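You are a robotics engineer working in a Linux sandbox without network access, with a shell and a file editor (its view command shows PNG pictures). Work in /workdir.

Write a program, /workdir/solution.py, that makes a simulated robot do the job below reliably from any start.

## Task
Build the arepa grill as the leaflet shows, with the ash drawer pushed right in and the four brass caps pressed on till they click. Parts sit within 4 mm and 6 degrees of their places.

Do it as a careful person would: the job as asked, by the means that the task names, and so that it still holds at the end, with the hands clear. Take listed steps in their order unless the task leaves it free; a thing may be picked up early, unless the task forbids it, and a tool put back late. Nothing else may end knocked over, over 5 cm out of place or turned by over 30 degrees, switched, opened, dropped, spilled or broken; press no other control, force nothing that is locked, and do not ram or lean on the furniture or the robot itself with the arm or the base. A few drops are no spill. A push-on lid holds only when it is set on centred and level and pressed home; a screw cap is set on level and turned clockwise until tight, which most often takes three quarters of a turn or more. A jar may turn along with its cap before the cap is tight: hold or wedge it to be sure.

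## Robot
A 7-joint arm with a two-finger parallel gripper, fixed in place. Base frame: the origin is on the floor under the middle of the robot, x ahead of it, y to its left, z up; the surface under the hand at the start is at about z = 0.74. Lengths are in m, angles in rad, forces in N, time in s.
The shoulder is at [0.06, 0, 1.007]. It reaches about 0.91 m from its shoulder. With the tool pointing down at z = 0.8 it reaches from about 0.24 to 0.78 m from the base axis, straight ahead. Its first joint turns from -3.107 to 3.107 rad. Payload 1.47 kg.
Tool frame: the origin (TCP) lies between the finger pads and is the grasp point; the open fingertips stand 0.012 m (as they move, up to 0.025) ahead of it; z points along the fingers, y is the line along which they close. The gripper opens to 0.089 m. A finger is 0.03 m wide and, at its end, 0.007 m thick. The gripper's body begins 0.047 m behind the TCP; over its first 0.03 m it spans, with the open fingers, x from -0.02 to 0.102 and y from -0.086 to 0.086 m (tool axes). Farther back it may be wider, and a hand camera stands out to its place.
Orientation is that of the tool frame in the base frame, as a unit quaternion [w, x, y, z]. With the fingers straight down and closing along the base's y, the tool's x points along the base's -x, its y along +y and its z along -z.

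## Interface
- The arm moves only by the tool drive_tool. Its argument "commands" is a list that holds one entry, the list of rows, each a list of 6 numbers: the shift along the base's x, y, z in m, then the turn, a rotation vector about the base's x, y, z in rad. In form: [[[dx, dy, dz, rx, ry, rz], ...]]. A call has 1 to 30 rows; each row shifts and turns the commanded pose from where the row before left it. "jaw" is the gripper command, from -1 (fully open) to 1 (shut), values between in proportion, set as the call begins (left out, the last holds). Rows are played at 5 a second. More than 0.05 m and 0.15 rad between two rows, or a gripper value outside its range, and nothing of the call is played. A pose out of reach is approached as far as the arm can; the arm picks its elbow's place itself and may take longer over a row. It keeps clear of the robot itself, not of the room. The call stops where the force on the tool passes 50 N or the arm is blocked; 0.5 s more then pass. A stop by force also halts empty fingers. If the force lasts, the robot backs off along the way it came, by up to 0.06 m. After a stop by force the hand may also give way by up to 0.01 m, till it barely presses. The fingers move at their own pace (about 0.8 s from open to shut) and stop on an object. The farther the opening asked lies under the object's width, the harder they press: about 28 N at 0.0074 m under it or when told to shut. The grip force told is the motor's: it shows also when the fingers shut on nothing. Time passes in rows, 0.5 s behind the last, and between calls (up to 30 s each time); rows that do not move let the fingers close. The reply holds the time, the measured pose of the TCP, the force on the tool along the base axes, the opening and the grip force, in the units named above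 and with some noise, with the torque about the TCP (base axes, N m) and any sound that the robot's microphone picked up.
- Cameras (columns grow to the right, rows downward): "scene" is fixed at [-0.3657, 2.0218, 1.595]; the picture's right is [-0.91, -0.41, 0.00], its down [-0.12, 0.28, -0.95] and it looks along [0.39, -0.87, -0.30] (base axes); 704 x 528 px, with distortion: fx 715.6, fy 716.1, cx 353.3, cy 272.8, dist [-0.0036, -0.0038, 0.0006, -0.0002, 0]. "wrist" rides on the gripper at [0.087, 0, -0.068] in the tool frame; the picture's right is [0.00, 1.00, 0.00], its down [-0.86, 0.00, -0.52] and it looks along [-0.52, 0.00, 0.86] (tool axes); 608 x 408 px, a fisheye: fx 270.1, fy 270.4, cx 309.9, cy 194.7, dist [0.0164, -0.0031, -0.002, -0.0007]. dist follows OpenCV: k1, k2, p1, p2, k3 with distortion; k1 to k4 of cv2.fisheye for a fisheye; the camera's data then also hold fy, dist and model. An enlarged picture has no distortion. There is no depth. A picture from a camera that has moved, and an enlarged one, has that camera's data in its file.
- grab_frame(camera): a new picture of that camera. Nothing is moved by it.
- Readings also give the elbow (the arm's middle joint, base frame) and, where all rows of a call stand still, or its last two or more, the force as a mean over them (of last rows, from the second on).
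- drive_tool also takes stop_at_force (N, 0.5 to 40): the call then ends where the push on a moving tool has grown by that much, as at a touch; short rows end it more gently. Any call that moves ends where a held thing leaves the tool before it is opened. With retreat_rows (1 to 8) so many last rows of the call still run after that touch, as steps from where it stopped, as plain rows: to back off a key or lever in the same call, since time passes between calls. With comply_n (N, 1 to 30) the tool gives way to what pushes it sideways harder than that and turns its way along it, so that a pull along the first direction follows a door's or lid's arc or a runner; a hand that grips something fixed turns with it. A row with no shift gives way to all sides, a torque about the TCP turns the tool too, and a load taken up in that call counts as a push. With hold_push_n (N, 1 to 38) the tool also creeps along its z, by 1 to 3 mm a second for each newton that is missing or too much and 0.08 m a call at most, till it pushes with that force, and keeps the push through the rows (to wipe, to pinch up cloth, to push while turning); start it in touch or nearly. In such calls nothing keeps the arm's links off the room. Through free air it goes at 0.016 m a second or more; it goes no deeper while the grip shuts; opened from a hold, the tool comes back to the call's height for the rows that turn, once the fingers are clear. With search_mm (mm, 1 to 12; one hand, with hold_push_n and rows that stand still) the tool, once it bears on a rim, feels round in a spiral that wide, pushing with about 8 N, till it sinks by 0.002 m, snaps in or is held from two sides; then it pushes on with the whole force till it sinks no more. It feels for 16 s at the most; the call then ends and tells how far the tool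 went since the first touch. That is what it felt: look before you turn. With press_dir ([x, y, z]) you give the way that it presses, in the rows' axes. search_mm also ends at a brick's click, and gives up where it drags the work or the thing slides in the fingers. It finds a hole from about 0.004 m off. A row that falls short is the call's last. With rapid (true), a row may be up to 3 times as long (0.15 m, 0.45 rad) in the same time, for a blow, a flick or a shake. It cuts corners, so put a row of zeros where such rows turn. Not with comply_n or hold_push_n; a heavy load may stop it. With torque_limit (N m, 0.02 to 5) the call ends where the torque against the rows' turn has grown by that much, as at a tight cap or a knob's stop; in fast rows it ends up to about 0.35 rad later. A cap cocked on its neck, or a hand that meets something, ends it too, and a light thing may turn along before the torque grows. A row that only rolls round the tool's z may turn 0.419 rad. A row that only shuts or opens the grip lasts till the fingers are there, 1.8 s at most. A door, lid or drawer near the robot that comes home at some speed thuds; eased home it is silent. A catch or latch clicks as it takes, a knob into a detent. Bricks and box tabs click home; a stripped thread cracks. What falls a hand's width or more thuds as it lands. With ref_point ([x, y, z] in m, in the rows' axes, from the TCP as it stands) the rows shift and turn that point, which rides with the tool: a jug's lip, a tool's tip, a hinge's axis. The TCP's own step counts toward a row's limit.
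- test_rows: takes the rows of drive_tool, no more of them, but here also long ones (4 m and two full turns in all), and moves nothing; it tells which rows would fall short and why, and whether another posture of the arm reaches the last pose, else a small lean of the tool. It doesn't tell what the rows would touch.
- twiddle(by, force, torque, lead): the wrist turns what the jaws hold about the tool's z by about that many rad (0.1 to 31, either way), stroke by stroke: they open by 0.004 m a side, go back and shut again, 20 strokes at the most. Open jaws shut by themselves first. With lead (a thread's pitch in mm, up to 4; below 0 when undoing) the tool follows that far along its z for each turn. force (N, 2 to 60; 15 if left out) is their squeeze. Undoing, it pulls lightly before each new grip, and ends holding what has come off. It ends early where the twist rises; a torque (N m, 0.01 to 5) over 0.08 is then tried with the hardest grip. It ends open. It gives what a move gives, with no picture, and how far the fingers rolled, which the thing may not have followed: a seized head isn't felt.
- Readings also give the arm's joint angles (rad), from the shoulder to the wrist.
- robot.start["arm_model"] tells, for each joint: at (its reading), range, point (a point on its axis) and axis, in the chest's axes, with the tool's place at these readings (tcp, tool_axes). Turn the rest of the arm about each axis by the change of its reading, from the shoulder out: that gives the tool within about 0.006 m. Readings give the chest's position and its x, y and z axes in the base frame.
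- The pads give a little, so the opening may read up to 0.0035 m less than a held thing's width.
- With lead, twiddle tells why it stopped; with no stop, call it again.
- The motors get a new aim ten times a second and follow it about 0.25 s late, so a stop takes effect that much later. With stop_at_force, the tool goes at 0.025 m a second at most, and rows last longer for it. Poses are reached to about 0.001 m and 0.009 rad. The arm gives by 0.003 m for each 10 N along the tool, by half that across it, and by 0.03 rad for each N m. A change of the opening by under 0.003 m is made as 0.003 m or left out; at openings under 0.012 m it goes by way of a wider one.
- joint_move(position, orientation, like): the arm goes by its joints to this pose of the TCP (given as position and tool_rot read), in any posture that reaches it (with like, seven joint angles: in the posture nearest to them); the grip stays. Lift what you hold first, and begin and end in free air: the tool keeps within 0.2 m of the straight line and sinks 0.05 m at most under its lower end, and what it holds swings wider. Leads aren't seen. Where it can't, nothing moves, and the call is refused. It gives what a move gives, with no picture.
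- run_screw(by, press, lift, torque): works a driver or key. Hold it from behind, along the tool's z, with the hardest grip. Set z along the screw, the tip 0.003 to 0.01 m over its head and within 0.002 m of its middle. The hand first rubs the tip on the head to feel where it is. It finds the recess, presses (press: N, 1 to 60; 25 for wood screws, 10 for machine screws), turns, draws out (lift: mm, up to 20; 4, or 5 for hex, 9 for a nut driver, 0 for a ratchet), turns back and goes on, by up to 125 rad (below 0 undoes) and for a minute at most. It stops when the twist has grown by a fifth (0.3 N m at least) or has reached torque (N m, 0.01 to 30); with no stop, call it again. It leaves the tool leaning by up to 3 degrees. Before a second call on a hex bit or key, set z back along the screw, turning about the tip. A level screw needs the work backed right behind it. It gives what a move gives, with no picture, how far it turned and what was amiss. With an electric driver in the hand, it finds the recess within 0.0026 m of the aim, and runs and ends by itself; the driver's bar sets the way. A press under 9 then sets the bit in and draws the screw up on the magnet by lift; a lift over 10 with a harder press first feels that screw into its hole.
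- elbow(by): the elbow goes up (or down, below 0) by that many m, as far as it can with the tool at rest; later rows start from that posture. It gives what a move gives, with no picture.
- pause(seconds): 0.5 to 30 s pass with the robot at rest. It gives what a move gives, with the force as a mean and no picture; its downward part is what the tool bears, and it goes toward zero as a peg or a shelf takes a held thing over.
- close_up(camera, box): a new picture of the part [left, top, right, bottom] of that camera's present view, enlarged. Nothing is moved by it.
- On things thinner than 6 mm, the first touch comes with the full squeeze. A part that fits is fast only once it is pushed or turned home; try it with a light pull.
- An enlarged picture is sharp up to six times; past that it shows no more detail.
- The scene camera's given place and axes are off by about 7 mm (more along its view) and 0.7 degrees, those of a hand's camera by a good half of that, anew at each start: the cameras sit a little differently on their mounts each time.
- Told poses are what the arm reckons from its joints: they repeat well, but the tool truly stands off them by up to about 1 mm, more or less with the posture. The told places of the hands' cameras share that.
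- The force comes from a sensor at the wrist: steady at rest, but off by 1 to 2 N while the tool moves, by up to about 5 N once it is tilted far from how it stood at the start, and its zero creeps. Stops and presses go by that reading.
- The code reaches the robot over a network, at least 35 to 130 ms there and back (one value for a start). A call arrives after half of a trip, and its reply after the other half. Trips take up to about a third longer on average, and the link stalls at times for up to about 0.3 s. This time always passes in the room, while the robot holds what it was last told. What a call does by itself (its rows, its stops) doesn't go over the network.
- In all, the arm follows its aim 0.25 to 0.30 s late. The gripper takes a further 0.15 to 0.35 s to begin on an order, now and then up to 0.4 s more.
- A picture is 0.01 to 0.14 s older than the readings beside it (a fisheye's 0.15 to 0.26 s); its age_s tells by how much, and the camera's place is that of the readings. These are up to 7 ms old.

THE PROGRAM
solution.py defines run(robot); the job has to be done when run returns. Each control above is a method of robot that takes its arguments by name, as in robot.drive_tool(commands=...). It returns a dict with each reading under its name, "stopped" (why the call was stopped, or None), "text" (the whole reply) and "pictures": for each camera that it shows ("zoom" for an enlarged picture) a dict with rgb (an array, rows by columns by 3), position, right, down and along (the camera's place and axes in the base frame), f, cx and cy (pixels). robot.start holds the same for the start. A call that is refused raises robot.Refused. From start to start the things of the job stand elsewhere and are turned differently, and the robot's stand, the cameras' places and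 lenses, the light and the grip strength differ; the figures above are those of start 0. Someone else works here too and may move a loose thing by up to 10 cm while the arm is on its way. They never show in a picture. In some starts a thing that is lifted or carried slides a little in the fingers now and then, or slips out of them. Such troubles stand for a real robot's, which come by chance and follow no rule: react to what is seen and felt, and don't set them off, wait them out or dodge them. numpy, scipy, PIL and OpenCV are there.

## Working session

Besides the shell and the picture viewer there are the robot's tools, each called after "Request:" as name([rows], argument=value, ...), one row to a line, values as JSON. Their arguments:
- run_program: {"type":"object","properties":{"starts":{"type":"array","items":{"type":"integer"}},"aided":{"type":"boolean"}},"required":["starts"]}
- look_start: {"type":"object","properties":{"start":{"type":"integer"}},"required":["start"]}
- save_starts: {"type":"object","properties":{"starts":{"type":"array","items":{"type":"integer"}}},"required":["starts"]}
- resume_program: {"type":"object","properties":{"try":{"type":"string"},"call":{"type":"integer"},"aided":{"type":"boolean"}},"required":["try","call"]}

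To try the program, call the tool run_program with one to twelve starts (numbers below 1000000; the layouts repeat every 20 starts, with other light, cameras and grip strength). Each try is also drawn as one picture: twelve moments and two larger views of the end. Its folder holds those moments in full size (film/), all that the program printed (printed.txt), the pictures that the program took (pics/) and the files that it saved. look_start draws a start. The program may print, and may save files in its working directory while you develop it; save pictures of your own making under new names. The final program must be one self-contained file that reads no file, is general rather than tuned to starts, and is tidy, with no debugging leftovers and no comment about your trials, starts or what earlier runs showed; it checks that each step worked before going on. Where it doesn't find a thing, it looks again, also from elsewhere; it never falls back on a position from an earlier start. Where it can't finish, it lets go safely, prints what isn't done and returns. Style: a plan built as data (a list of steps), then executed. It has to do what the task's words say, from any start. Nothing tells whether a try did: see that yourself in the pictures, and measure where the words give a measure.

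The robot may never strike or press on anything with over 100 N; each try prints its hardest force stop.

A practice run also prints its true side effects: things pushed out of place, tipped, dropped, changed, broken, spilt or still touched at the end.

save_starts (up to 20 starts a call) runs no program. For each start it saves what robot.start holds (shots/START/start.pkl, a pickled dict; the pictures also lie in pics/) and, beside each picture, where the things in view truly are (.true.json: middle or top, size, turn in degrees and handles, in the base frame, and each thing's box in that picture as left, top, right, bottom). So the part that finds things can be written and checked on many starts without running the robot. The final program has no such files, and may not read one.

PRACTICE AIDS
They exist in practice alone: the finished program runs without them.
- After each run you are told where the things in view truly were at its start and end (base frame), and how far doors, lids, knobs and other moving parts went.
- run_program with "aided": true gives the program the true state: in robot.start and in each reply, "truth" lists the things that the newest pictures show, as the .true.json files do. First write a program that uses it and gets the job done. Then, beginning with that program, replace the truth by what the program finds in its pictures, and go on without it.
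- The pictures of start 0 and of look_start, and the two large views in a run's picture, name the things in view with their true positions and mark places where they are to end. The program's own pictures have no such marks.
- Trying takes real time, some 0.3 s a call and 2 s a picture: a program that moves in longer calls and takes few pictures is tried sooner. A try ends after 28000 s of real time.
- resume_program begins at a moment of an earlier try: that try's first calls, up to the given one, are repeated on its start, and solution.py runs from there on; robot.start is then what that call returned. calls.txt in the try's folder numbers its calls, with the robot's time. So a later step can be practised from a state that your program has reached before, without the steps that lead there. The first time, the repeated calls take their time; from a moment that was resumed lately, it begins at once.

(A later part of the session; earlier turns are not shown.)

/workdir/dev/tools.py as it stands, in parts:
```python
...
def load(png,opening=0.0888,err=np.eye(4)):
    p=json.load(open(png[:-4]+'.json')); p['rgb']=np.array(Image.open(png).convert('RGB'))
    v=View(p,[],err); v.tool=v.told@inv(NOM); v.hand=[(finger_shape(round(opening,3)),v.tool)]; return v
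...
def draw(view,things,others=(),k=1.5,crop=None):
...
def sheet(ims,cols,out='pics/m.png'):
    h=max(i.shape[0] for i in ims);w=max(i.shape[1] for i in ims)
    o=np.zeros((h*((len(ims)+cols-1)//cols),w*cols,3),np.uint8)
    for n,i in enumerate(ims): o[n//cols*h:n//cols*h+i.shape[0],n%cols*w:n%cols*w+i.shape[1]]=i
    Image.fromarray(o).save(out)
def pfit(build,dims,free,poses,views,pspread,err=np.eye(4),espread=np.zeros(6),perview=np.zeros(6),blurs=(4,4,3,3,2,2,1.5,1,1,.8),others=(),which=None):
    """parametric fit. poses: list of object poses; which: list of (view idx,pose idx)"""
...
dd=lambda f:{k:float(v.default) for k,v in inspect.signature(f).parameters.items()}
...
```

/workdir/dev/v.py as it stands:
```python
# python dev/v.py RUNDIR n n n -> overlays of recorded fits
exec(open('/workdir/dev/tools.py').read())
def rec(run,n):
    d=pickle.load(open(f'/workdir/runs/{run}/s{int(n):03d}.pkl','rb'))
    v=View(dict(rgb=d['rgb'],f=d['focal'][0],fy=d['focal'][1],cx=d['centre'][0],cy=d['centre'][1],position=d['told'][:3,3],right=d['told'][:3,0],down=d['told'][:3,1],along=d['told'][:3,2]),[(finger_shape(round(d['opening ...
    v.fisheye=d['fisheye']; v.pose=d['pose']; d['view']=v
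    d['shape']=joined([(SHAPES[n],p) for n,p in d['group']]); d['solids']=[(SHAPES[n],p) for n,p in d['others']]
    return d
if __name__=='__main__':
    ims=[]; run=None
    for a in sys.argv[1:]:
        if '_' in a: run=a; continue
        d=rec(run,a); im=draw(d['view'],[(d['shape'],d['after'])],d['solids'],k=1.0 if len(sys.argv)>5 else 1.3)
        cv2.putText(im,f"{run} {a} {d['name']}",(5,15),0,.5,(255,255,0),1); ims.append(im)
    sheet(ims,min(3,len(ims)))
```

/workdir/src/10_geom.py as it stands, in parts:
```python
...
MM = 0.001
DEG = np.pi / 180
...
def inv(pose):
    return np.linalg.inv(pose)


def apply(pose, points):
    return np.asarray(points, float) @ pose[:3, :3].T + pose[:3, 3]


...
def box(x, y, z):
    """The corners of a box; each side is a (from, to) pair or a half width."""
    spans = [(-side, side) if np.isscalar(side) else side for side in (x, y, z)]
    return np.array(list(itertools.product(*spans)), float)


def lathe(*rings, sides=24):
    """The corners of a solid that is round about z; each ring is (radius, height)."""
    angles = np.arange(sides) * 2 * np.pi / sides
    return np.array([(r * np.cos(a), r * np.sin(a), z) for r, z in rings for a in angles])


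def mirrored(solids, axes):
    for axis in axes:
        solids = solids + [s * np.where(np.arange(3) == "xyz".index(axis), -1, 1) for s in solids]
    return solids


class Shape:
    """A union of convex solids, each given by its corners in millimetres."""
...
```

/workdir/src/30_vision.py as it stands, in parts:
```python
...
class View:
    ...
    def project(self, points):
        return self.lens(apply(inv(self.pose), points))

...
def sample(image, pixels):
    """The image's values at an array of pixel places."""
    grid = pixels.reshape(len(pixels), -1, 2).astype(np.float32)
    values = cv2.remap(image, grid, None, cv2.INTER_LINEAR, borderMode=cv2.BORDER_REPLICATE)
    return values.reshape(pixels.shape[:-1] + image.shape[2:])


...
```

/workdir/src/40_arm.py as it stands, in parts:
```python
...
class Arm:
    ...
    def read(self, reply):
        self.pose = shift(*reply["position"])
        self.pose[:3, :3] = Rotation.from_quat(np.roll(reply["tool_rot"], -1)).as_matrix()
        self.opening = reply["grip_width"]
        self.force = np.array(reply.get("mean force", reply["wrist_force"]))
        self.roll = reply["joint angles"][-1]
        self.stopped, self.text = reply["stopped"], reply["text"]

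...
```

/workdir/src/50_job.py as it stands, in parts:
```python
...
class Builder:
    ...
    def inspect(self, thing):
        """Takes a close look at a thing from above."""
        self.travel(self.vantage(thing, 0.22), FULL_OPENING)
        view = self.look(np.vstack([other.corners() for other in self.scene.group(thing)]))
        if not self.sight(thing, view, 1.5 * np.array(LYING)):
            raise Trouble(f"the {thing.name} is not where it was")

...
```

```bash
cd /workdir && cat runs/011_start4/printed.txt | grep -v '^$' | cut -c1-220; cat dev/t1.py dev/t3.py dev/t4.py
```

```text
== unfolding the arm c0 t0 cpu1
== finding the parts c2 t5 cpu1
    c23 t48 at [574.2 -19.9 774.9] F[0.1 -0.1 0.4] w0.0 touch  
  s1 c27 rack sup 0.67/993 d[-0.6 -2.5 0.0][0.0 0.0 -0.3]
  s2 c29 holder sup 0.50/1089 d[-6.4 0.3 0.0][0.0 0.0 0.1]
  s3 c31 grate sup 0.72/1430 d[-1.5 -1.9 0.0][0.0 0.0 0.1] vs truth [-1.6 1.4 -2.1] yaw -0.0 tilt 0
== base c31 t72 cpu13
  height 0.7384 mount [-0.4 -1.9 -5.5]
  take cap [420.0 -55.0 738.4] cost 0.0 lean 0 strain 0 stretch 0.288 roll 21
  s4 c34 cap sup 0.65/173 d[-1.9 -4.0 0.0][0.0 0.0 3.3]
    c42 t96 at [330.8 -290.1 767.5] F[0.3 0.1 0.3] w27.6 touch  
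  let go at [252.3 -261.1 1.1] F[0.3 0.1 0.3] w27.6
  take cap [357.5 -187.5 738.4] cost 0.0 lean 0 strain 0 stretch 0.276 roll -2
  s5 c46 cap sup 0.68/173 d[-4.5 -0.9 0.0][0.0 0.0 2.7]
    c54 t118 at [549.7 -370.4 767.0] F[0.1 0.4 0.6] w27.6 touch  
  let go at [348.0 -48.4 0.6] F[0.1 0.4 0.6] w27.6
  take cap [360.0 -90.0 738.4] cost 0.0 lean 0 strain 0 stretch 0.237 roll -17
  s6 c58 cap sup 0.64/154 d[-3.0 -3.4 0.0][0.0 0.0 3.9]
    c66 t143 at [309.5 130.2 766.1] F[0.0 -0.2 -0.8] w27.6 touch  
  let go at [-168.3 -252.3 -0.3] F[0.0 -0.2 -0.8] w27.6
  drag 27 from [573.2 -19.8] -86 to [473.2 -29.8] -46
  s7 c71 base sup 0.84/633 d[0.8 0.0 0.0][0.0 0.0 -0.0] vs truth [-1.7 -0.6 2.4] yaw 0.1 tilt 0
  s8 c81 base sup 0.81/762 d[-0.1 0.2 0.0][0.0 0.0 -1.3] vs truth [-2.8 1.1 2.4] yaw -0.1 tilt 0
  drag 12 from [473.2 -27.9] -49 to [448.2 -37.9] -54
  s9 c84 base sup 0.81/615 d[2.7 -0.7 0.0][0.0 0.0 -0.1] vs truth [-1.6 -1.4 2.4] yaw -0.2 tilt 0
  s10 c95 base sup 0.82/758 d[-3.1 -0.0 0.0][0.0 0.0 0.3] vs truth [-3.0 1.4 2.4] yaw 0.0 tilt 0
== post 1 of 4 c95 t211 cpu21
  take post [383.4 177.6 750.4] cost 0.0 lean 0 strain 0 stretch 0.307 roll 29
  s11 c98 post sup 0.88/535 d[-0.4 -0.7 -0.0][-0.0 0.5 0.0] vs truth [-1.5 -1.1 -1.1] yaw -0.2 tilt 0
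  s12 c106 post (held) sup 0.84/231 d[-0.2 0.4 -0.6][-0.3 0.1 0.5] vs truth [-0.9 -0.1 -1.4] yaw -0.4 tilt 1
  s13 c106 base sup 0.76/302 d[2.5 -0.3 0.0][0.0 0.0 -0.1] vs truth [-1.9 -0.8 2.4] yaw -0.0 tilt 0
    c110 t239 at [445.2 90.9 855.0] F[0.5 -0.1 1.0] w22.1 touch  
  let go at [-104.3 70.8 14.2] F[0.5 -0.1 1.0] w22.1
  s14 c113 post sup 0.93/508 d[-0.6 0.3 0.2][0.2 0.5 -0.0] vs truth [-1.2 -0.7 -0.9] yaw -0.1 tilt 0
== post 2 of 4 c113 t243 cpu22
  take post [383.6 231.6 750.4] cost 0.0 lean 0 strain 0 stretch 0.335 roll 36
  s15 c115 post sup 0.89/535 d[-0.5 -0.9 0.0][-0.1 0.4 0.0] vs truth [-1.5 -1.3 -1.1] yaw -0.2 tilt 0
  s16 c123 post (held) sup 0.82/236 d[1.5 0.6 -0.6][0.3 -0.4 0.3] vs truth [-0.8 -1.3 -1.0] yaw -0.3 tilt 0
  s17 c123 base sup 0.74/480 d[-0.2 0.2 0.0][0.0 0.0 -0.2] vs truth [-1.7 -0.2 2.4] yaw -0.2 tilt 0
    c127 t267 at [571.8 -76.5 855.5] F[-0.6 0.2 0.7] w22.1 touch  
  let go at [105.9 70.5 14.7] F[-0.6 0.2 0.7] w22.1
  s18 c130 post sup 0.91/539 d[0.2 0.4 0.7][-0.1 0.4 -0.1] vs truth [-1.0 -0.6 -0.4] yaw -0.3 tilt 0
== post 3 of 4 c130 t271 cpu23
  take post [383.7 285.6 750.4] cost 0.0 lean 0 strain 0 stretch 0.368 roll 42
  s19 c132 post sup 0.88/564 d[0.8 -0.6 1.0][0.0 0.2 -0.1] vs truth [-0.2 -1.1 -0.1] yaw -0.2 tilt 0
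  s20 c140 post (held) sup 0.88/226 d[-0.5 0.3 1.1][0.2 -0.1 0.2] vs truth [-1.1 0.2 -0.9] yaw -0.4 tilt 0
  s21 c140 base sup 0.86/209 d[0.9 0.2 0.0][0.0 0.0 0.6] vs truth [-0.6 0.6 2.4] yaw 0.4 tilt 0
    c144 t296 at [334.8 6.6 856.9] F[0.1 0.3 0.2] w22.1 touch  
  let go at [-104.7 -69.8 14.4] F[0.1 0.3 0.2] w22.1
  s22 c147 post sup 0.94/540 d[0.4 -0.4 0.9][0.2 0.1 0.3] vs truth [-0.2 0.3 -0.2] yaw -0.3 tilt 0
== post 4 of 4 c147 t299 cpu24
  take post [383.9 339.6 750.4] cost 0.0 lean 0 strain 0 stretch 0.404 roll -43
  s23 c149 post sup 0.87/557 d[0.5 -0.2 1.2][-0.2 0.1 -0.0] vs truth [-0.4 -0.5 0.1] yaw -0.2 tilt 0
  s24 c157 post (held) sup 0.78/232 d[-0.3 0.8 -0.9][0.2 -0.5 0.4] vs truth [-0.8 -0.1 0.1] yaw -0.7 tilt 0
  s25 c157 base sup 0.69/488 d[-0.8 -0.3 0.0][0.0 0.0 -0.4] vs truth [-0.4 1.1 2.4] yaw 0.1 tilt 0
    c161 t327 at [461.7 -160.1 856.2] F[-0.8 -0.1 0.6] w22.1 touch  
  let go at [105.6 -70.9 15.7] F[-0.8 -0.1 0.6] w22.1
  s26 c164 post sup 0.92/545 d[1.2 0.2 1.4][-0.4 0.0 -0.1] vs truth [-0.6 -0.1 0.3] yaw -0.1 tilt 0
== side panel 1 of 2 c164 t330 cpu25
  take side panel [587.7 263.9 748.4] cost 0.0 lean 0 strain 0 stretch 0.519 roll -63
  s27 c167 side panel sup 0.86/154 d[0.7 -0.5 0.2][-0.8 0.2 0.0] vs truth [-1.4 -0.3 -1.4] yaw -0.2 tilt 1
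  s28 c175 side panel (held) sup 0.73/94 d[0.8 -0.0 0.5][-0.2 2.3 0.2] vs truth [0.6 -1.2 -2.0] yaw 0.3 tilt 1
  s29 c175 base sup 0.86/468 d[0.4 -1.5 0.0][0.0 0.0 -0.2] vs truth [-1.5 0.1 2.4] yaw -0.1 tilt 0
    c179 t364 at [508.8 7.1 860.3] F[0.5 -1.1 -2.7] w2.9 touch  
  let go at [2.1 70.6 34.7] F[0.5 -1.1 -2.7] w2.9
  s30 c182 side panel sup 0.81/152 d[0.9 0.4 0.1][0.0 -0.1 0.1] vs truth [-0.7 -1.3 -1.5] yaw -0.1 tilt 0
== side panel 2 of 2 c182 t367 cpu26
  take side panel [637.7 263.7 748.4] cost 0.0 lean 0 strain 0 stretch 0.564 roll -65
  s31 c184 side panel sup 0.87/162 d[0.6 -1.0 0.1][-0.9 0.5 0.1] vs truth [-1.0 -0.3 -1.5] yaw -0.1 tilt 1
  s32 c192 side panel (held) sup 0.76/100 d[2.0 0.3 -0.8][-0.2 0.1 0.2] vs truth [-0.9 -0.1 -0.6] yaw -0.2 tilt 1
  s33 c192 base sup 0.77/577 d[0.1 1.3 0.0][0.0 0.0 -0.0] vs truth [-0.5 0.7 2.4] yaw -0.2 tilt 0
    c196 t399 at [396.8 -75.0 858.9] F[-0.2 -1.2 -2.6] w2.9 touch  
  let go at [0.4 -70.2 34.6] F[-0.2 -1.2 -2.6] w2.9
  s34 c199 side panel sup 0.85/142 d[-0.5 -0.4 0.2][-0.0 0.4 0.0] vs truth [-0.9 -0.3 -1.4] yaw -0.2 tilt 0
== end panel 1 of 2 c199 t402 cpu27
  take end panel [481.7 264.2 748.4] cost 0.0 lean 0 strain 0 stretch 0.428 roll -58
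  s35 c201 end panel sup 0.85/184 d[-1.2 2.9 0.2][1.6 -0.4 -0.0] vs truth [-1.0 -2.3 -1.4] yaw -0.2 tilt 1
  s36 c209 end panel (held) sup 0.91/101 d[2.1 0.2 -2.7][0.2 0.7 0.1] vs truth [-0.3 -0.2 0.6] yaw -0.3 tilt 1
  s37 c209 base sup 0.77/558 d[0.2 -0.9 0.0][0.0 0.0 0.1] vs truth [-0.9 0.1 2.4] yaw -0.1 tilt 0
    c213 t431 at [388.5 47.7 858.5] F[-0.2 0.0 -3.1] w2.9 touch  
  let go at [-104.6 0.8 36.1] F[-0.2 0.0 -3.1] w2.9
  s38 c216 end panel sup 0.91/185 d[-0.9 -0.3 0.0][0.0 -0.5 -0.2] vs truth [-1.9 -1.1 -1.6] yaw -0.3 tilt 0
== end panel 2 of 2 c216 t435 cpu27
  take end panel [531.7 264.0 748.4] cost 0.0 lean 0 strain 0 stretch 0.471 roll -61
  s39 c218 end panel sup 0.89/189 d[0.2 -2.2 0.3][-1.0 0.1 -0.0] vs truth [-0.9 -0.7 -1.3] yaw -0.2 tilt 1
  s40 c226 end panel (held) sup 0.88/93 d[0.1 0.0 -0.7][-0.2 -1.2 0.2] vs truth [-1.1 0.2 1.2] yaw -0.3 tilt 0
  s41 c226 base sup 0.68/571 d[-1.2 0.9 0.0][0.0 0.0 0.1] vs truth [-1.1 1.4 2.4] yaw 0.0 tilt 0
    c230 t462 at [515.5 -118.4 861.7] F[-0.3 -1.6 -1.5] w2.9 touch  
  let go at [105.5 -1.3 37.3] F[-0.3 -1.6 -1.5] w2.9
  s42 c233 end panel sup 0.91/188 d[-0.7 -0.5 0.2][0.2 -0.4 -0.2] vs truth [-1.2 -0.6 -1.4] yaw -0.2 tilt 0
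== drawer 1 of 1 c233 t465 cpu28
  take drawer [679.0 -443.8 738.4] cost 1.2 lean 20 strain 0 stretch 0.624 roll 3
  s43 c235 drawer sup 0.79/354 d[4.3 0.7 0.0][0.0 0.0 -0.0] vs truth [-1.5 -2.9 -1.8] yaw -0.1 tilt 0
    c243 t486 at [412.1 -537.8 771.9] F[-0.5 0.4 -1.6] w2.9 touch  
  let go at [422.9 -397.2 1.0] F[-0.5 0.4 -1.6] w2.9
  take drawer [390.0 -610.0 738.4] cost 0.6 lean 18 strain 0 stretch 0.552 roll 111
  s44 c249 drawer sup 0.41/415 d[2.5 4.0 0.0][0.0 0.0 -0.3] vs truth [3.1 -1.8 -1.8] yaw -0.3 tilt 0
drawer 1 of 1: the drawer is not where it was
== drawer 1 of 1 c249 t500 cpu28
  take drawer [390.0 -610.0 738.4] cost 0.6 lean 18 strain 0 stretch 0.552 roll 111
  s45 c251 drawer sup 0.47/417 d[2.0 5.6 0.0][0.0 0.0 -0.3] vs truth [4.7 -1.3 -1.8] yaw -0.4 tilt 0
  s46 c259 drawer (held) sup 0.67/206 d[6.2 0.5 -1.8][-0.4 -0.7 -0.2] vs truth [-0.5 1.4 -0.8] yaw 0.4 tilt 0
  s47 c259 base sup 0.66/443 d[1.4 0.2 0.0][0.0 0.0 -0.3] vs truth [-0.0 0.4 2.4] yaw -0.2 tilt 0
    c265 t533 at [381.9 -88.0 782.0] F[-1.2 -1.9 -1.3] w30.0 touch  
drawer 1 of 1: the drawer did not go in
Not done: drawer 1 of 1, grate 1 of 1, bar 1 of 6, bar 2 of 6, bar 3 of 6, bar 4 of 6, bar 5 of 6, bar 6 of 6, cap 1 of 4, cap 2 of 4, cap 3 of 4, cap 4 of 4, withdrawing
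END c266 t539 cpu29
exec(open('dev/tools.py').read())
import time
ims=[]
ERR={0:[-1.58,2.43,-6.84,0.31,0.14,-0.02],2:[2.21,-2.41,-10.31,0,-0.38,-0.07],5:[-2.58,2.89,4.61,-0.08,0.24,-0.37],7:[-1.06,0.2,-6.28,-0.06,0.03,-0.52],8:[-0.18,-2.36,4.26,-0.04,-0.24,-0.18],13:[2.69,-0.77,-1.08,0.06,0.18,-0.11]}
out={}
for s in ERR:
    e=twist(np.array(ERR[s])*[MM,MM,MM,DEG,DEG,DEG])
    d=pickle.load(open(f'data/survey{s}.pkl','rb')); vs=[V(p,T,o,e) for p,T,o in d['survey']]
    t=time.time(); b=Bench(vs,.74); t1=time.time()-t
    im=(255*(b.colours/255)**.7).astype(np.uint8).copy(); known=[]; line=''; things=[]
    for n in ('rack','base','holder','grate','drawer'):
        P=b.find(n,packed_shape(n),known)
        if P is None: line+=f' {n} NONE'; continue
        known.append((packed_shape(n),P)); things.append((n,P))
        cs,_=cv2.findContours(footprint(SHAPES[n],P).astype(np.uint8),cv2.RETR_EXTERNAL,cv2.CHAIN_APPROX_NONE); cv2.drawContours(im,cs,-1,(255,0,255),1)
        tr=[x for x in d['truth'] if n in x['name']]
        line+=f" {n} "+(f"{(P[:2,3]-tr[0]['centre'][:2])*1000//1} {wrap(yaw_of(P)-tr[0]['yaw']*DEG)/DEG:.0f}" if tr else f'{P[:2,3].round(3)} {yaw_of(P)/DEG:.0f}')
    caps=b.caps(known)
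    for c in caps: cv2.circle(im,tuple(cell_of(c[:3,3])[::-1].tolist()),9,(255,0,0),1)
    top,cl=b.top_and_clutter(known+[(SHAPES['cap'],c) for c in caps[:4]])
    for m,c in ((top,(0,255,255)),(cl,(255,255,0))):
        cs,_=cv2.findContours(m.astype(np.uint8),cv2.RETR_LIST,cv2.CHAIN_APPROX_NONE); cv2.drawContours(im,cs,-1,c,1)
    out[s]=(things+[('cap',c) for c in caps[:4]],top,cl)
    print(s,line,len(caps),'%.1f %.1f'%(t1,time.time()-t)); ims.append(im[20:340,30:650][::-1,::-1])
sheet(ims,3); pickle.dump(out,open('data/maps.pkl','wb'))
exec(open('dev/tools.py').read())
import time
def mk(things,top,cl):
    sc=Scene(.74)
    for n,P in things:
        t=Thing(n,P); sc.things.append(t)
        sc.things+=[Thing(m,P@L,t) for m,L in PACKED.get(n,())]
    sc.to_edge=distance_from(~top); sc.to_clutter=distance_from(cl); return sc
ims=[]
for s,(things,top,cl) in pickle.load(open('data/maps.pkl','rb')).items():
    sc=mk(things,top,cl); t=time.time(); r=base_route(sc); t=time.time()-t
    sw,ring=working_area(r)
    im=np.zeros(top.shape+(3,),np.uint8); im[top]=60; im[cl]=(200,200,0); im[ring]=(40,40,110); im[sw]=(60,60,160); im[sc.cover(sc.things)]+=np.array((90,50,0),np.uint8)
    for P,c in [(p,(120,120,200)) for p in r[::4]]+[(r[-1],(0,255,0))]:
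        cv2.polylines(im,[cell_of(apply(P,box(125,90,0)[[0,2,6,4]]*MM))[:,::-1].astype(np.int32)],True,c)
    way=[x for x in sc.named('cap','grate') if (sc.cover([x])&(sw|ring if x.name=='cap' else sw)).any()]
    for x in way:
        for spot in free_spots(sc,x,sw|ring):
            if choose_grip(sc,x,CARRYING_GRIPS[x.name],[spot]): x.pose=spot; im[sc.cover([x])]=(255,0,0); break
    B=sc.named('base')[0]; B.pose=r[-1]
    print(s,len(r),r[-1][:2,3].round(3),round(yaw_of(r[-1])/DEG),[x.name for x in way],'%.1fs'%t)
    ims.append(im[20:340,30:650][::-1,::-1])
sheet(ims,3)
# grips for all layouts from truth
exec(open('dev/tools.py').read())
import time
for s in range(20):
    seen={}
    for c in ('scene','wrist'):
        for t in json.load(open(f'shots/{s}/pics/000_{c}.true.json'))['things']: seen[(t['name'],tuple(t['centre']))]=t
    by={}
    for t in seen.values(): by.setdefault(t['name'].split()[-1],[]).append(t)
    sc=Scene(.74); p=max(by['post'],key=lambda t:t['centre'][1])['centre']
    rack=Thing('rack',flat(p[0]+.124,p[1]-.081,.74,0)); sc.things=[rack]+[Thing(m,rack.pose@L,rack) for m,L in PACKED['rack'] if m!='post']
    B=Thing('base',flat(.6,p[1]-.36,.74,-80*DEG)); sc.things+=[B]+[Thing('post',B.pose@part_pose(x,y,14),B) for x,y in CORNERS]
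    d=by['drawer'][0]; D=Thing('drawer',flat(*d['centre'][:2],.74,d['yaw']*DEG)); sc.things.append(D)
    line=f'{s} '; t0=time.time()
    for st in PLAN[7:11]:
        n,seat,_=st.arguments; part=min([x for x in sc.named(n) if x.carrier is rack],key=lambda x:x.pose[0,3])
        ch=choose_grip(sc,part,KINDS[n].grips,[B.pose@seat@turn(z=a*DEG) for a in HALVES])
        if not ch: line+=' NONE'; continue
        g=ch[0]; line+=f" | lean {tilt_of(g.pose@turn(x=np.pi))/DEG:.0f} x{g.pose[0,3]*1e3:.0f} z{g.pose[2,3]*1e3:.0f} st {apart(g.pose,g.strain)[1]/DEG:.0f}"
        part.hand_over(B); part.pose=ch[1]
    goal=[B.pose@DRAWER_SEAT]
    ch=choose_grip(sc,D,KINDS['drawer'].grips,goal); line+=f' || direct {bool(ch)} workable {workable(B.pose)}'
    ch=choose_grip(sc,D,CARRYING_GRIPS['drawer'],[flat(.45,-.3,.74,a*DEG) for a in TWELFTHS])
    if ch: g=ch[0]; line+=f" lean {tilt_of(g.pose@turn(x=np.pi))/DEG:.0f} cost {g.cost:.1f} {(g.pose[:3,3]*1e3).round()}"
    print(line,'%.1f'%(time.time()-t0))
```

```bash
cd /workdir && cat runs/011_start2/printed.txt | grep -v '^$' | cut -c1-220; cat runs/011_start13/printed.txt | grep -v '^$' | cut -c1-220; cat show.py; ls start0/pics pics
```

```text
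== unfolding the arm c0 t0 cpu1
== finding the parts c2 t5 cpu1
    c23 t49 at [606.9 -87.6 776.5] F[-0.1 -0.1 1.2] w0.0 touch  
  s1 c27 rack sup 0.72/1016 d[-1.9 -1.9 0.0][0.0 0.0 -0.3]
  s2 c29 holder sup 0.41/1062 d[0.1 -1.4 0.0][0.0 0.0 0.4]
finding the parts: the holder is not where it was
== finding the parts c29 t69 cpu13
    c50 t113 at [606.8 -87.7 776.7] F[0.6 -0.1 0.5] w0.0 touch  
  s3 c54 rack sup 0.73/1023 d[-1.4 -1.4 0.0][0.0 0.0 -0.3]
  s4 c56 holder sup 0.42/1060 d[-0.0 2.8 0.0][0.0 0.0 0.3]
  s5 c58 grate sup 0.75/1413 d[-7.2 -1.0 0.0][0.0 0.0 0.1] vs truth [0.4 -0.1 -0.3] yaw -0.1 tilt 0
== base c58 t134 cpu22
  height 0.7402 mount [2.3 -2.3 -10.6]
  take cap [387.5 -140.0 740.2] cost 0.0 lean 0 strain 0 stretch 0.280 roll 7
  s6 c61 cap sup 0.95/173 d[-2.5 -0.2 0.0][0.0 0.0 0.4]
    c67 t154 at [409.5 -270.2 769.4] F[-0.2 0.5 1.1] w27.6 touch  
  let go at [-179.4 200.4 1.2] F[-0.2 0.5 1.1] w27.6
  drag 41 from [606.2 -87.0] 91 to [576.2 -72.0] -79
  s7 c72 base sup 0.85/646 d[0.2 -0.2 0.0][0.0 0.0 0.0] vs truth [0.4 1.2 4.2] yaw 0.2 tilt 0
    c82 t195 at [640.0 -60.3 827.7] F[0.5 0.1 0.2] w22.5 stopped in row 4: the held thing left the tool; the commanded pose is now the measured one  
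base: the arm was stopped on its way
== base c82 t195 cpu25
  height 0.7402 mount [2.3 -2.3 -10.6]
  take cap [317.5 -190.0 740.2] cost 0.0 lean 0 strain 0 stretch 0.244 roll -6
  s8 c85 cap sup 0.81/154 d[-3.6 -1.2 0.0][0.0 0.0 3.8]
    c93 t219 at [350.4 29.7 771.7] F[0.3 -0.2 0.1] w27.9 touch  
  let go at [-157.8 -196.5 3.5] F[0.3 -0.2 0.1] w27.9
  drag 10 from [578.6 -77.3] -76 to [563.6 -72.3] -76
  s9 c98 base sup 0.14/626 d[-0.6 -7.5 0.0][0.0 0.0 6.1] vs truth [-31.8 36.6 4.2] yaw -34.3 tilt 0
base: the base is not where it was
Not done: base, post 1 of 4, post 2 of 4, post 3 of 4, post 4 of 4, side panel 1 of 2, side panel 2 of 2, end panel 1 of 2, end panel 2 of 2, drawer 1 of 1, grate 1 of 1, bar 1 of 6, bar 2 of 6, bar 3 of 6, bar 4 of 6, b
END c98 t228 cpu28
== unfolding the arm c0 t0 cpu1
== finding the parts c2 t6 cpu1
    c23 t48 at [660.1 -34.9 776.6] F[-0.2 0.3 0.0] w0.0 touch  
  s1 c27 rack sup 0.66/1018 d[-0.7 -0.6 0.0][0.0 0.0 0.0]
  s2 c29 holder sup 0.37/1033 d[3.0 -1.0 0.0][0.0 0.0 0.1]
finding the parts: the holder is not where it was
== finding the parts c29 t68 cpu12
    c50 t112 at [658.4 -34.3 776.5] F[-0.1 0.4 0.7] w0.0 touch  
  s3 c54 rack sup 0.64/1049 d[-0.6 -0.7 0.0][0.0 0.0 0.1]
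  s4 c56 holder sup 0.43/1033 d[2.7 0.6 0.0][0.0 0.0 0.0]
  s5 c58 grate sup 0.79/1426 d[0.0 -0.9 0.0][0.0 0.0 0.1] vs truth [0.1 -0.0 -0.5] yaw -0.1 tilt 0
== base c58 t132 cpu22
  height 0.7400 mount [3.0 -0.8 -1.2]
  take grate [727.1 -242.0 740.0] cost 0.7 lean 20 strain 0 stretch 0.610 roll 77
  s6 c61 grate sup 0.72/1566 d[0.1 0.3 0.0][0.0 0.0 0.0] vs truth [0.2 0.3 -0.5] yaw -0.1 tilt 0
    c70 t161 at [569.6 461.9 785.7] F[-1.0 0.5 -3.6] w12.0 touch  
  let go at [199.9 -472.2 0.2] F[-1.0 0.5 -3.6] w12.0
  take cap [482.5 -102.5 740.0] cost 0.0 lean 0 strain 0 stretch 0.359 roll 16
  s7 c75 cap sup 0.79/154 d[-2.7 0.7 0.0][0.0 0.0 2.4]
    c83 t188 at [470.9 -249.8 766.9] F[-0.3 1.0 0.7] w27.5 touch  
  let go at [135.5 252.1 -1.1] F[-0.3 1.0 0.7] w27.5
  drag 25 from [659.2 -34.3] 167 to [604.2 -24.3] -113
  s8 c88 base sup 0.79/607 d[-0.2 -0.1 0.0][0.0 0.0 -0.0] vs truth [-0.6 0.8 4.0] yaw 0.1 tilt 0
    c95 t214 at [663.8 -63.0 786.7] F[0.1 0.7 0.0] w0.0 stopped in row 9: the held thing left the tool; the commanded pose is now the measured one  
  s9 c100 base sup 0.15/762 d[1.7 -4.5 0.0][0.0 0.0 -0.0] vs truth [-40.2 -17.4 4.0] yaw 37.7 tilt 0
base: the base is not where it was
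== base c100 t224 cpu27
  height 0.7400 mount [3.0 -0.8 -1.2]
  drag 9 from [608.6 -28.3] -122 to [608.6 -28.3] -112
  s10 c103 base sup 0.14/613 d[2.5 2.4 0.0][0.0 0.0 -4.4] vs truth [-34.7 -21.8 4.0] yaw 33.3 tilt 0
base: the base is not where it was
Not done: base, post 1 of 4, post 2 of 4, post 3 of 4, post 4 of 4, side panel 1 of 2, side panel 2 of 2, end panel 1 of 2, end panel 2 of 2, drawer 1 of 1, grate 1 of 1, bar 1 of 6, bar 2 of 6, bar 3 of 6, bar 4 of 6, b
END c103 t235 cpu29
import json,sys,pickle,numpy as np
for s in range(20):
    seen={}
    for c in ('scene','wrist'):
        for t in json.load(open(f'shots/{s}/pics/000_{c}.true.json'))['things']:
            seen[(t['name'],tuple(t['centre']))]=t
    st=pickle.load(open(f'shots/{s}/start.pkl','rb'))
    by={}
    for k,t in seen.items(): by.setdefault(t['name'],[]).append(t)
    print(s,st['position'],' '.join(f"{n.split()[-1][:5]}{len(l)}({l[0]['centre'][0]},{l[0]['centre'][1]},{l[0]['yaw']:.0f})" for n,l in by.items() if 'panel' not in n), by['grill base'][0]['foot_top_z'], 'r=%.2f'%np.hypot(by['ash drawer'][0]['centre'][0]-.06,by['ash drawer'][0]['centre'][1]) if 'ash drawer' in by else '')
pics:
m.png
m1.png
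m2.png

start0/pics:
000_scene.json
000_scene.png
000_wrist.json
000_wrist.png
```

View /workdir/start0/pics/000_scene.png

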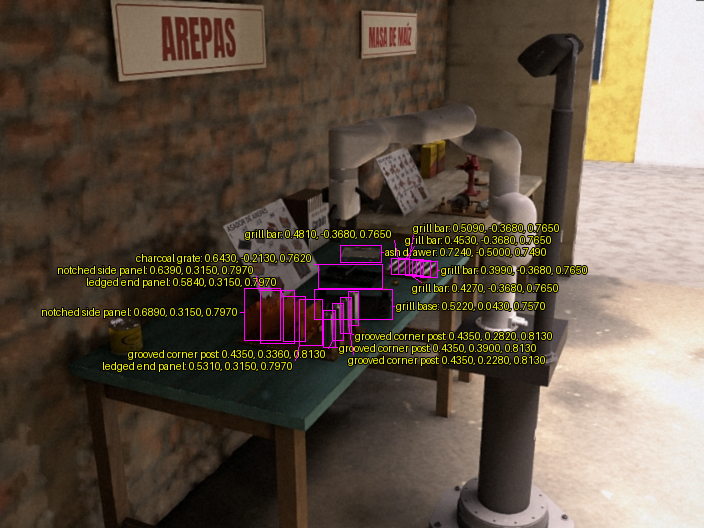

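```bash
cd /workdir && python show.py && python dev/t3.py
```

```text
0 [0.4122, 0.3397, 1.0813] base1(0.522,0.043,-161) post4(0.435,0.39,-90) drawe1(0.724,-0.5,17) grate1(0.643,-0.213,1) bar5(0.399,-0.368,0) [0.74, 0.774] r=0.83
1 [0.4628, -0.0107, 1.0155] base1(0.617,-0.081,103) post4(0.485,0.29,-90) drawe1(0.747,-0.527,50) grate1(0.691,-0.304,0) bar5(0.449,-0.468,0) [0.74, 0.774] r=0.87
2 [0.4537, 0.0924, 1.0157] base1(0.606,-0.088,91) post4(0.385,0.29,-90) drawe1(0.67,-0.539,-152) grate1(0.584,-0.309,1) bar5(0.349,-0.468,0) [0.74, 0.774] r=0.81
3 [0.2929, -0.3562, 1.084] base1(0.566,-0.021,-153) post4(0.435,0.34,-90) drawe1(0.804,-0.43,-100) grate1(0.637,-0.248,-8) bar5(0.399,-0.418,0) [0.74, 0.774] r=0.86
4 [0.2796, -0.2354, 1.0808] base1(0.575,-0.02,-86) post4(0.385,0.34,-90) drawe1(0.679,-0.445,-123) grate1(0.58,-0.254,4) bar5(0.349,-0.418,0) [0.74, 0.774] r=0.76
5 [0.3329, -0.3112, 0.9883] base1(0.517,-0.074,179) post4(0.385,0.29,-90) drawe1(0.745,-0.493,128) grate1(0.59,-0.277,-18) bar5(0.349,-0.468,0) [0.74, 0.774] r=0.84
6 [0.4185, -0.1977, 1.0182] base1(0.387,0.029,-88) post4(0.385,0.39,-90) drawe1(0.633,-0.408,-5) grate1(0.623,-0.084,-84) bar5(0.349,-0.368,0) [0.74, 0.774] r=0.70
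7 [0.4444, -0.1298, 1.0398] base1(0.612,-0.113,-137) post4(0.435,0.24,-90) drawe1(0.68,-0.571,-91) grate1(0.599,-0.343,1) bar5(0.399,-0.518,0) [0.74, 0.774] r=0.84
8 [0.24, -0.2721, 0.9878] base1(0.49,-0.055,-175) post4(0.385,0.24,-90) drawe1(0.693,-0.515,-57) grate1(0.575,-0.264,18) bar5(0.349,-0.518,0) [0.74, 0.774] r=0.82
9 [0.4485, 0.1138, 1.028] base1(0.641,0.012,14) post4(0.485,0.39,-90) drawe1(0.803,-0.429,119) grate1(0.672,-0.207,1) bar5(0.449,-0.368,0) [0.74, 0.774] r=0.86
10 [0.463, 0.0149, 1.032] base1(0.552,0.105,-24) post4(0.435,0.44,-90) drawe1(0.677,-0.339,106) grate1(0.649,-0.138,-18) bar5(0.399,-0.318,0) [0.74, 0.774] r=0.70
11 [0.4539, 0.2813, 0.9981] base1(0.61,0.035,55) post4(0.435,0.39,-90) drawe1(0.79,-0.434,86) grate1(0.622,-0.202,-1) bar5(0.399,-0.368,0) [0.74, 0.774] r=0.85
12 [0.1747, -0.3447, 1.0033] base1(0.531,-0.077,-135) post4(0.385,0.29,-90) drawe1(0.674,-0.531,55) grate1(0.565,-0.315,0) bar5(0.349,-0.468,0) [0.74, 0.774] r=0.81
13 [0.3694, 0.1734, 1.0414] base1(0.66,-0.035,167) post4(0.535,0.34,-90) drawe1(0.777,-0.49,123) grate1(0.727,-0.242,-1) bar5(0.499,-0.418,0) [0.74, 0.774] r=0.87
14 [0.4355, -0.1558, 1.0088] base1(0.53,-0.059,-89) post4(0.385,0.29,-90) drawe1(0.757,-0.491,-21) grate1(0.571,-0.301,7) bar5(0.349,-0.468,0) [0.74, 0.774] r=0.85
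15 [0.3956, -0.2135, 1.059] base1(0.688,0.083,-167) post4(0.535,0.44,-90) drawe1(0.808,-0.439,167) grate1(0.735,-0.137,14) bar5(0.499,-0.318,0) [0.74, 0.774] r=0.87
16 [0.4072, 0.2198, 1.0651] base1(0.519,0.028,5) post4(0.385,0.34,-90) drawe1(0.712,-0.455,82) grate1(0.572,-0.181,22) bar5(0.349,-0.418,0) [0.74, 0.774] r=0.80
17 [0.4152, 0.2023, 1.0176] base1(0.591,0.014,-19) post4(0.435,0.34,-90) drawe1(0.69,-0.388,-80) grate1(0.635,-0.193,1) bar5(0.399,-0.418,0) [0.74, 0.774] r=0.74
18 [0.246, -0.3251, 1.0311] base1(0.704,-0.039,106) post4(0.535,0.34,-90) drawe1(0.808,-0.428,-97) grate1(0.699,-0.258,-1) bar5(0.499,-0.418,0) [0.74, 0.774] r=0.86
19 [0.3785, 0.1438, 1.0927] base1(0.492,0.022,-71) post4(0.435,0.39,-90) drawe1(0.773,-0.402,79) grate1(0.605,-0.201,0) bar5(0.399,-0.368,0) [0.74, 0.774] r=0.82
0 18 [0.563 0.022] -111 [] 2.2s
2 41 [ 0.572 -0.076] -79 ['cap'] 2.3s
5 30 [ 0.573 -0.077] -76 ['grate', 'cap'] 2.5s
7 19 [ 0.596 -0.113] -82 ['cap'] 2.4s
8 36 [ 0.577 -0.122] -85 ['grate'] 2.2s
13 25 [ 0.6   -0.024] -118 ['cap'] 2.0s
```

View /workdir/pics/m.png

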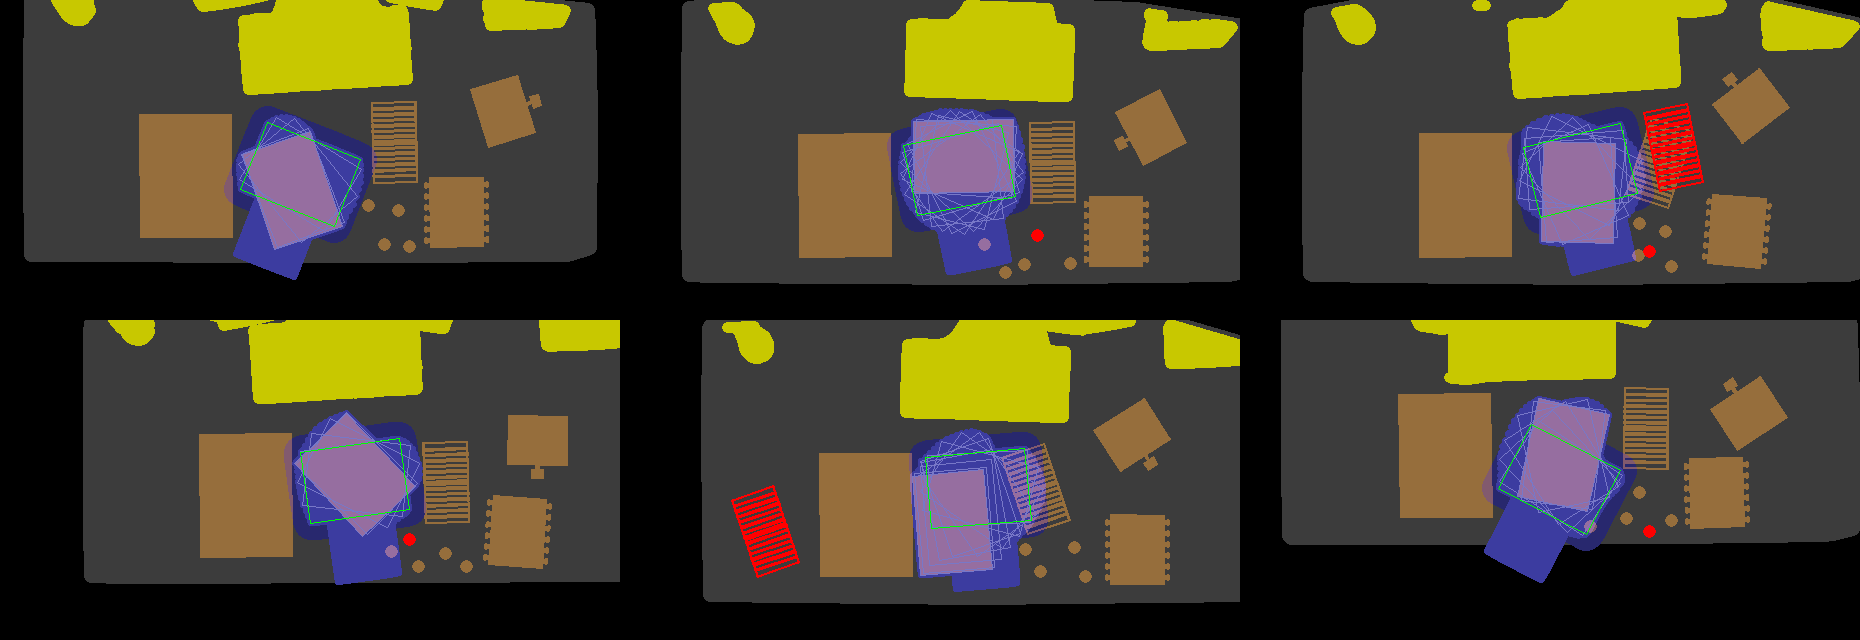

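```bash
cd /workdir
cat > /tmp/a.py <<'E'
exec(open('/workdir/dev/v.py').read().split("if __name__")[0])
ims=[]
for run,n in (('011_start4',2),('011_start2',2),('011_start13',2)):
    d=rec(run,n); v=d['view']
    xs,ys=np.meshgrid(np.arange(-100,100,.32),np.arange(100,-100,-.32))
    P=apply(d['after'],np.dstack([xs,ys,np.full(xs.shape,22.)])*MM)
    im=sample(v.rgb.astype(np.float32),v.project(P)); ims.append((255*(im/255)**.6).astype(np.uint8)); print(v.rgb.shape,(inv(d['after'])@v.pose)[:3,3])
sheet(ims,3)
E
python /tmp/a.py
```

```text
(608, 608, 3) [-0.0109  0.0218  0.3287]
(608, 608, 3) [-0.0187  0.0214  0.3325]
(608, 608, 3) [-0.028   0.0178  0.3232]
```

View /workdir/pics/m.png

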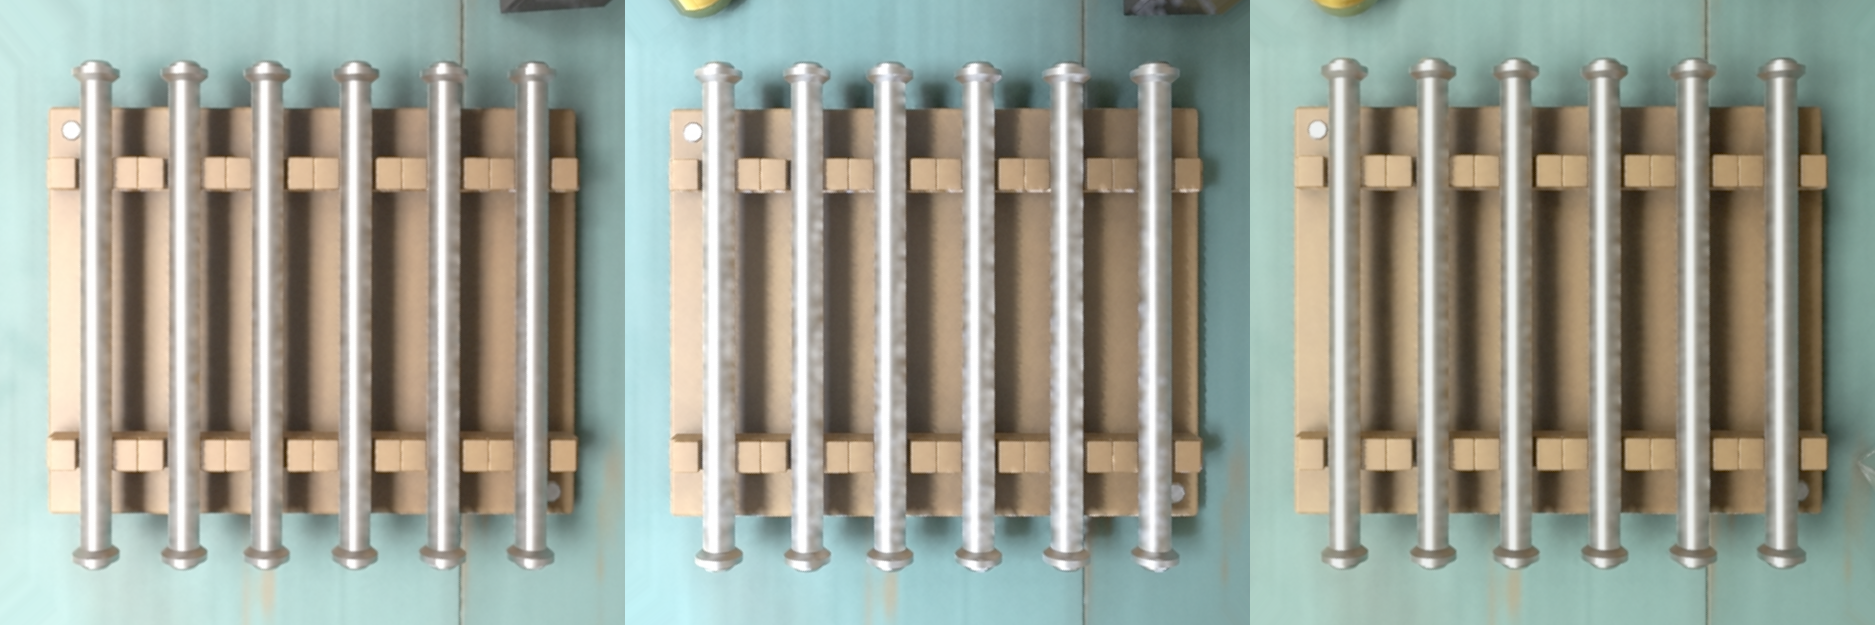

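```bash
cd /workdir && cat > /tmp/a.py <<'E'
exec(open('/workdir/dev/v.py').read().split("if __name__")[0])
def holder(hx=86.,hy=67.,y0=40.,y1=50.,top=26.,gap=6.,out=14.,r=4.9,z=24.5,c0=73.5,c1=76.,c2=77.,c3=80.,rc=7.6,re=4.5,pitch=28.,**b):
    s=[box(hx,hy,(0,10))]
    for k in range(6):
        x=pitch*(k-2.5)
        s+=mirrored([box((x+gap,x+out),(y0,y1),(10,top)),box((x-out,x-gap),(y0,y1),(10,top))],'y')
        bar=[lathe((r,-c0),(r,c0),sides=20),*mirrored([lathe((r,c0),(rc,c1),(rc,c2),(re,c3),sides=16)],'z')]
        s+=[p[:,[0,2,1]]+[x+b.get(f'b{k}',0),0,z] for p in bar]
    return s
ims=[]
for run,ns in (('011_start4',[2]),('011_start2',[2,4]),('011_start13',[2,4])):
    ds=[rec(run,n) for n in ns]; vs=[d['view'] for d in ds][:1]; err=inv(vs[0].told)@vs[0].pose
    D=dd(holder) if 0 else {k:float(v.default) for k,v in inspect.signature(holder).parameters.items() if k!='b'}
    D.update({f'b{k}':0. for k in range(6)})
    dims,poses,_=pfit(holder,D,['hx','hy','y0','y1','gap','out','r','c0','c1','c3','rc','re']+[f'b{k}' for k in range(6)],[ds[0]['after']],vs,[2*MM,2*MM,0,0,0,DEG],err=err,blurs=(3,3,2,2,1.5,1,1))
    ims.append(draw(vs[0],[(Shape(holder(**dims)),poses[0])],k=1))
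sheet(ims,3)
E
python /tmp/a.py; python - <<'E'
import json
for t in json.load(open('/workdir/shots/4/pics/000_scene.true.json'))['things']:
    if 'bar' in t['name']: print(t)
E
```

```text
hx=87.44(0.03) hy=67.35(0.04) y0=39.81(0.03) y1=49.40(0.04) gap=5.72(0.04) out=13.95(0.04) r=4.96(0.01) c0=73.43(0.04) c1=75.38(0.04) c3=79.83(0.11) rc=7.35(0.05) re=3.85(0.25) b0=1.33(0.04) b1=1.28(0.04) b2=-0.41(0.03) b3=-0.41(0.03) b4=-0.40(0.04) b5=-0.52(0.04) | rms 0.44 w 0.48 n 1317
  pose [ 0.4163 -0.4159  0.7384] [ 0.    0.   -0.07]
hx=87.55(0.03) hy=67.66(0.04) y0=39.76(0.03) y1=49.53(0.03) gap=5.62(0.03) out=14.58(0.08) r=4.09(0.02) c0=73.88(0.04) c1=75.80(0.05) c3=79.52(0.09) rc=6.73(0.07) re=4.03(0.20) b0=1.63(0.04) b1=1.84(0.03) b2=0.24(0.03) b3=0.60(0.04) b4=0.29(0.04) b5=0.25(0.04) | rms 0.44 w 0.49 n 1331
  pose [ 0.4182 -0.4673  0.74  ] [ 0.    0.   -0.14]
hx=87.61(0.03) hy=67.60(0.03) y0=39.94(0.03) y1=49.59(0.04) gap=5.97(0.03) out=14.46(0.09) r=3.61(0.01) c0=74.17(0.05) c1=75.53(0.05) c3=80.27(0.49) rc=8.13(0.07) re=1.94(0.88) b0=2.49(0.05) b1=2.07(0.04) b2=0.71(0.03) b3=0.83(0.04) b4=1.19(0.03) b5=1.41(0.04) | rms 0.47 w 0.51 n 1167
  pose [ 0.5674 -0.4175  0.7401] [0.   0.   0.15]
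{'name': 'grill bar', 'centre': [0.349, -0.418, 0.765], 'size': [0.015, 0.16, 0.015], 'yaw': 0.0, 'tilt': 11, 'foot_top_z': [0.756, 0.774], 'box': [405, 254, 417, 271]}
{'name': 'grill bar', 'centre': [0.377, -0.418, 0.765], 'size': [0.015, 0.16, 0.015], 'yaw': 0.0, 'tilt': 11, 'foot_top_z': [0.756, 0.774], 'box': [397, 252, 411, 270]}
{'name': 'grill bar', 'centre': [0.403, -0.418, 0.765], 'size': [0.015, 0.16, 0.015], 'yaw': 0.0, 'tilt': 11, 'foot_top_z': [0.756, 0.774], 'box': [392, 252, 404, 269]}
{'name': 'grill bar', 'centre': [0.431, -0.418, 0.765], 'size': [0.015, 0.16, 0.015], 'yaw': 0.0, 'tilt': 11, 'foot_top_z': [0.756, 0.774], 'box': [384, 251, 397, 269]}
{'name': 'grill bar', 'centre': [0.459, -0.418, 0.765], 'size': [0.015, 0.16, 0.015], 'yaw': 0.0, 'tilt': 11, 'foot_top_z': [0.756, 0.774], 'box': [377, 250, 391, 268]}
```

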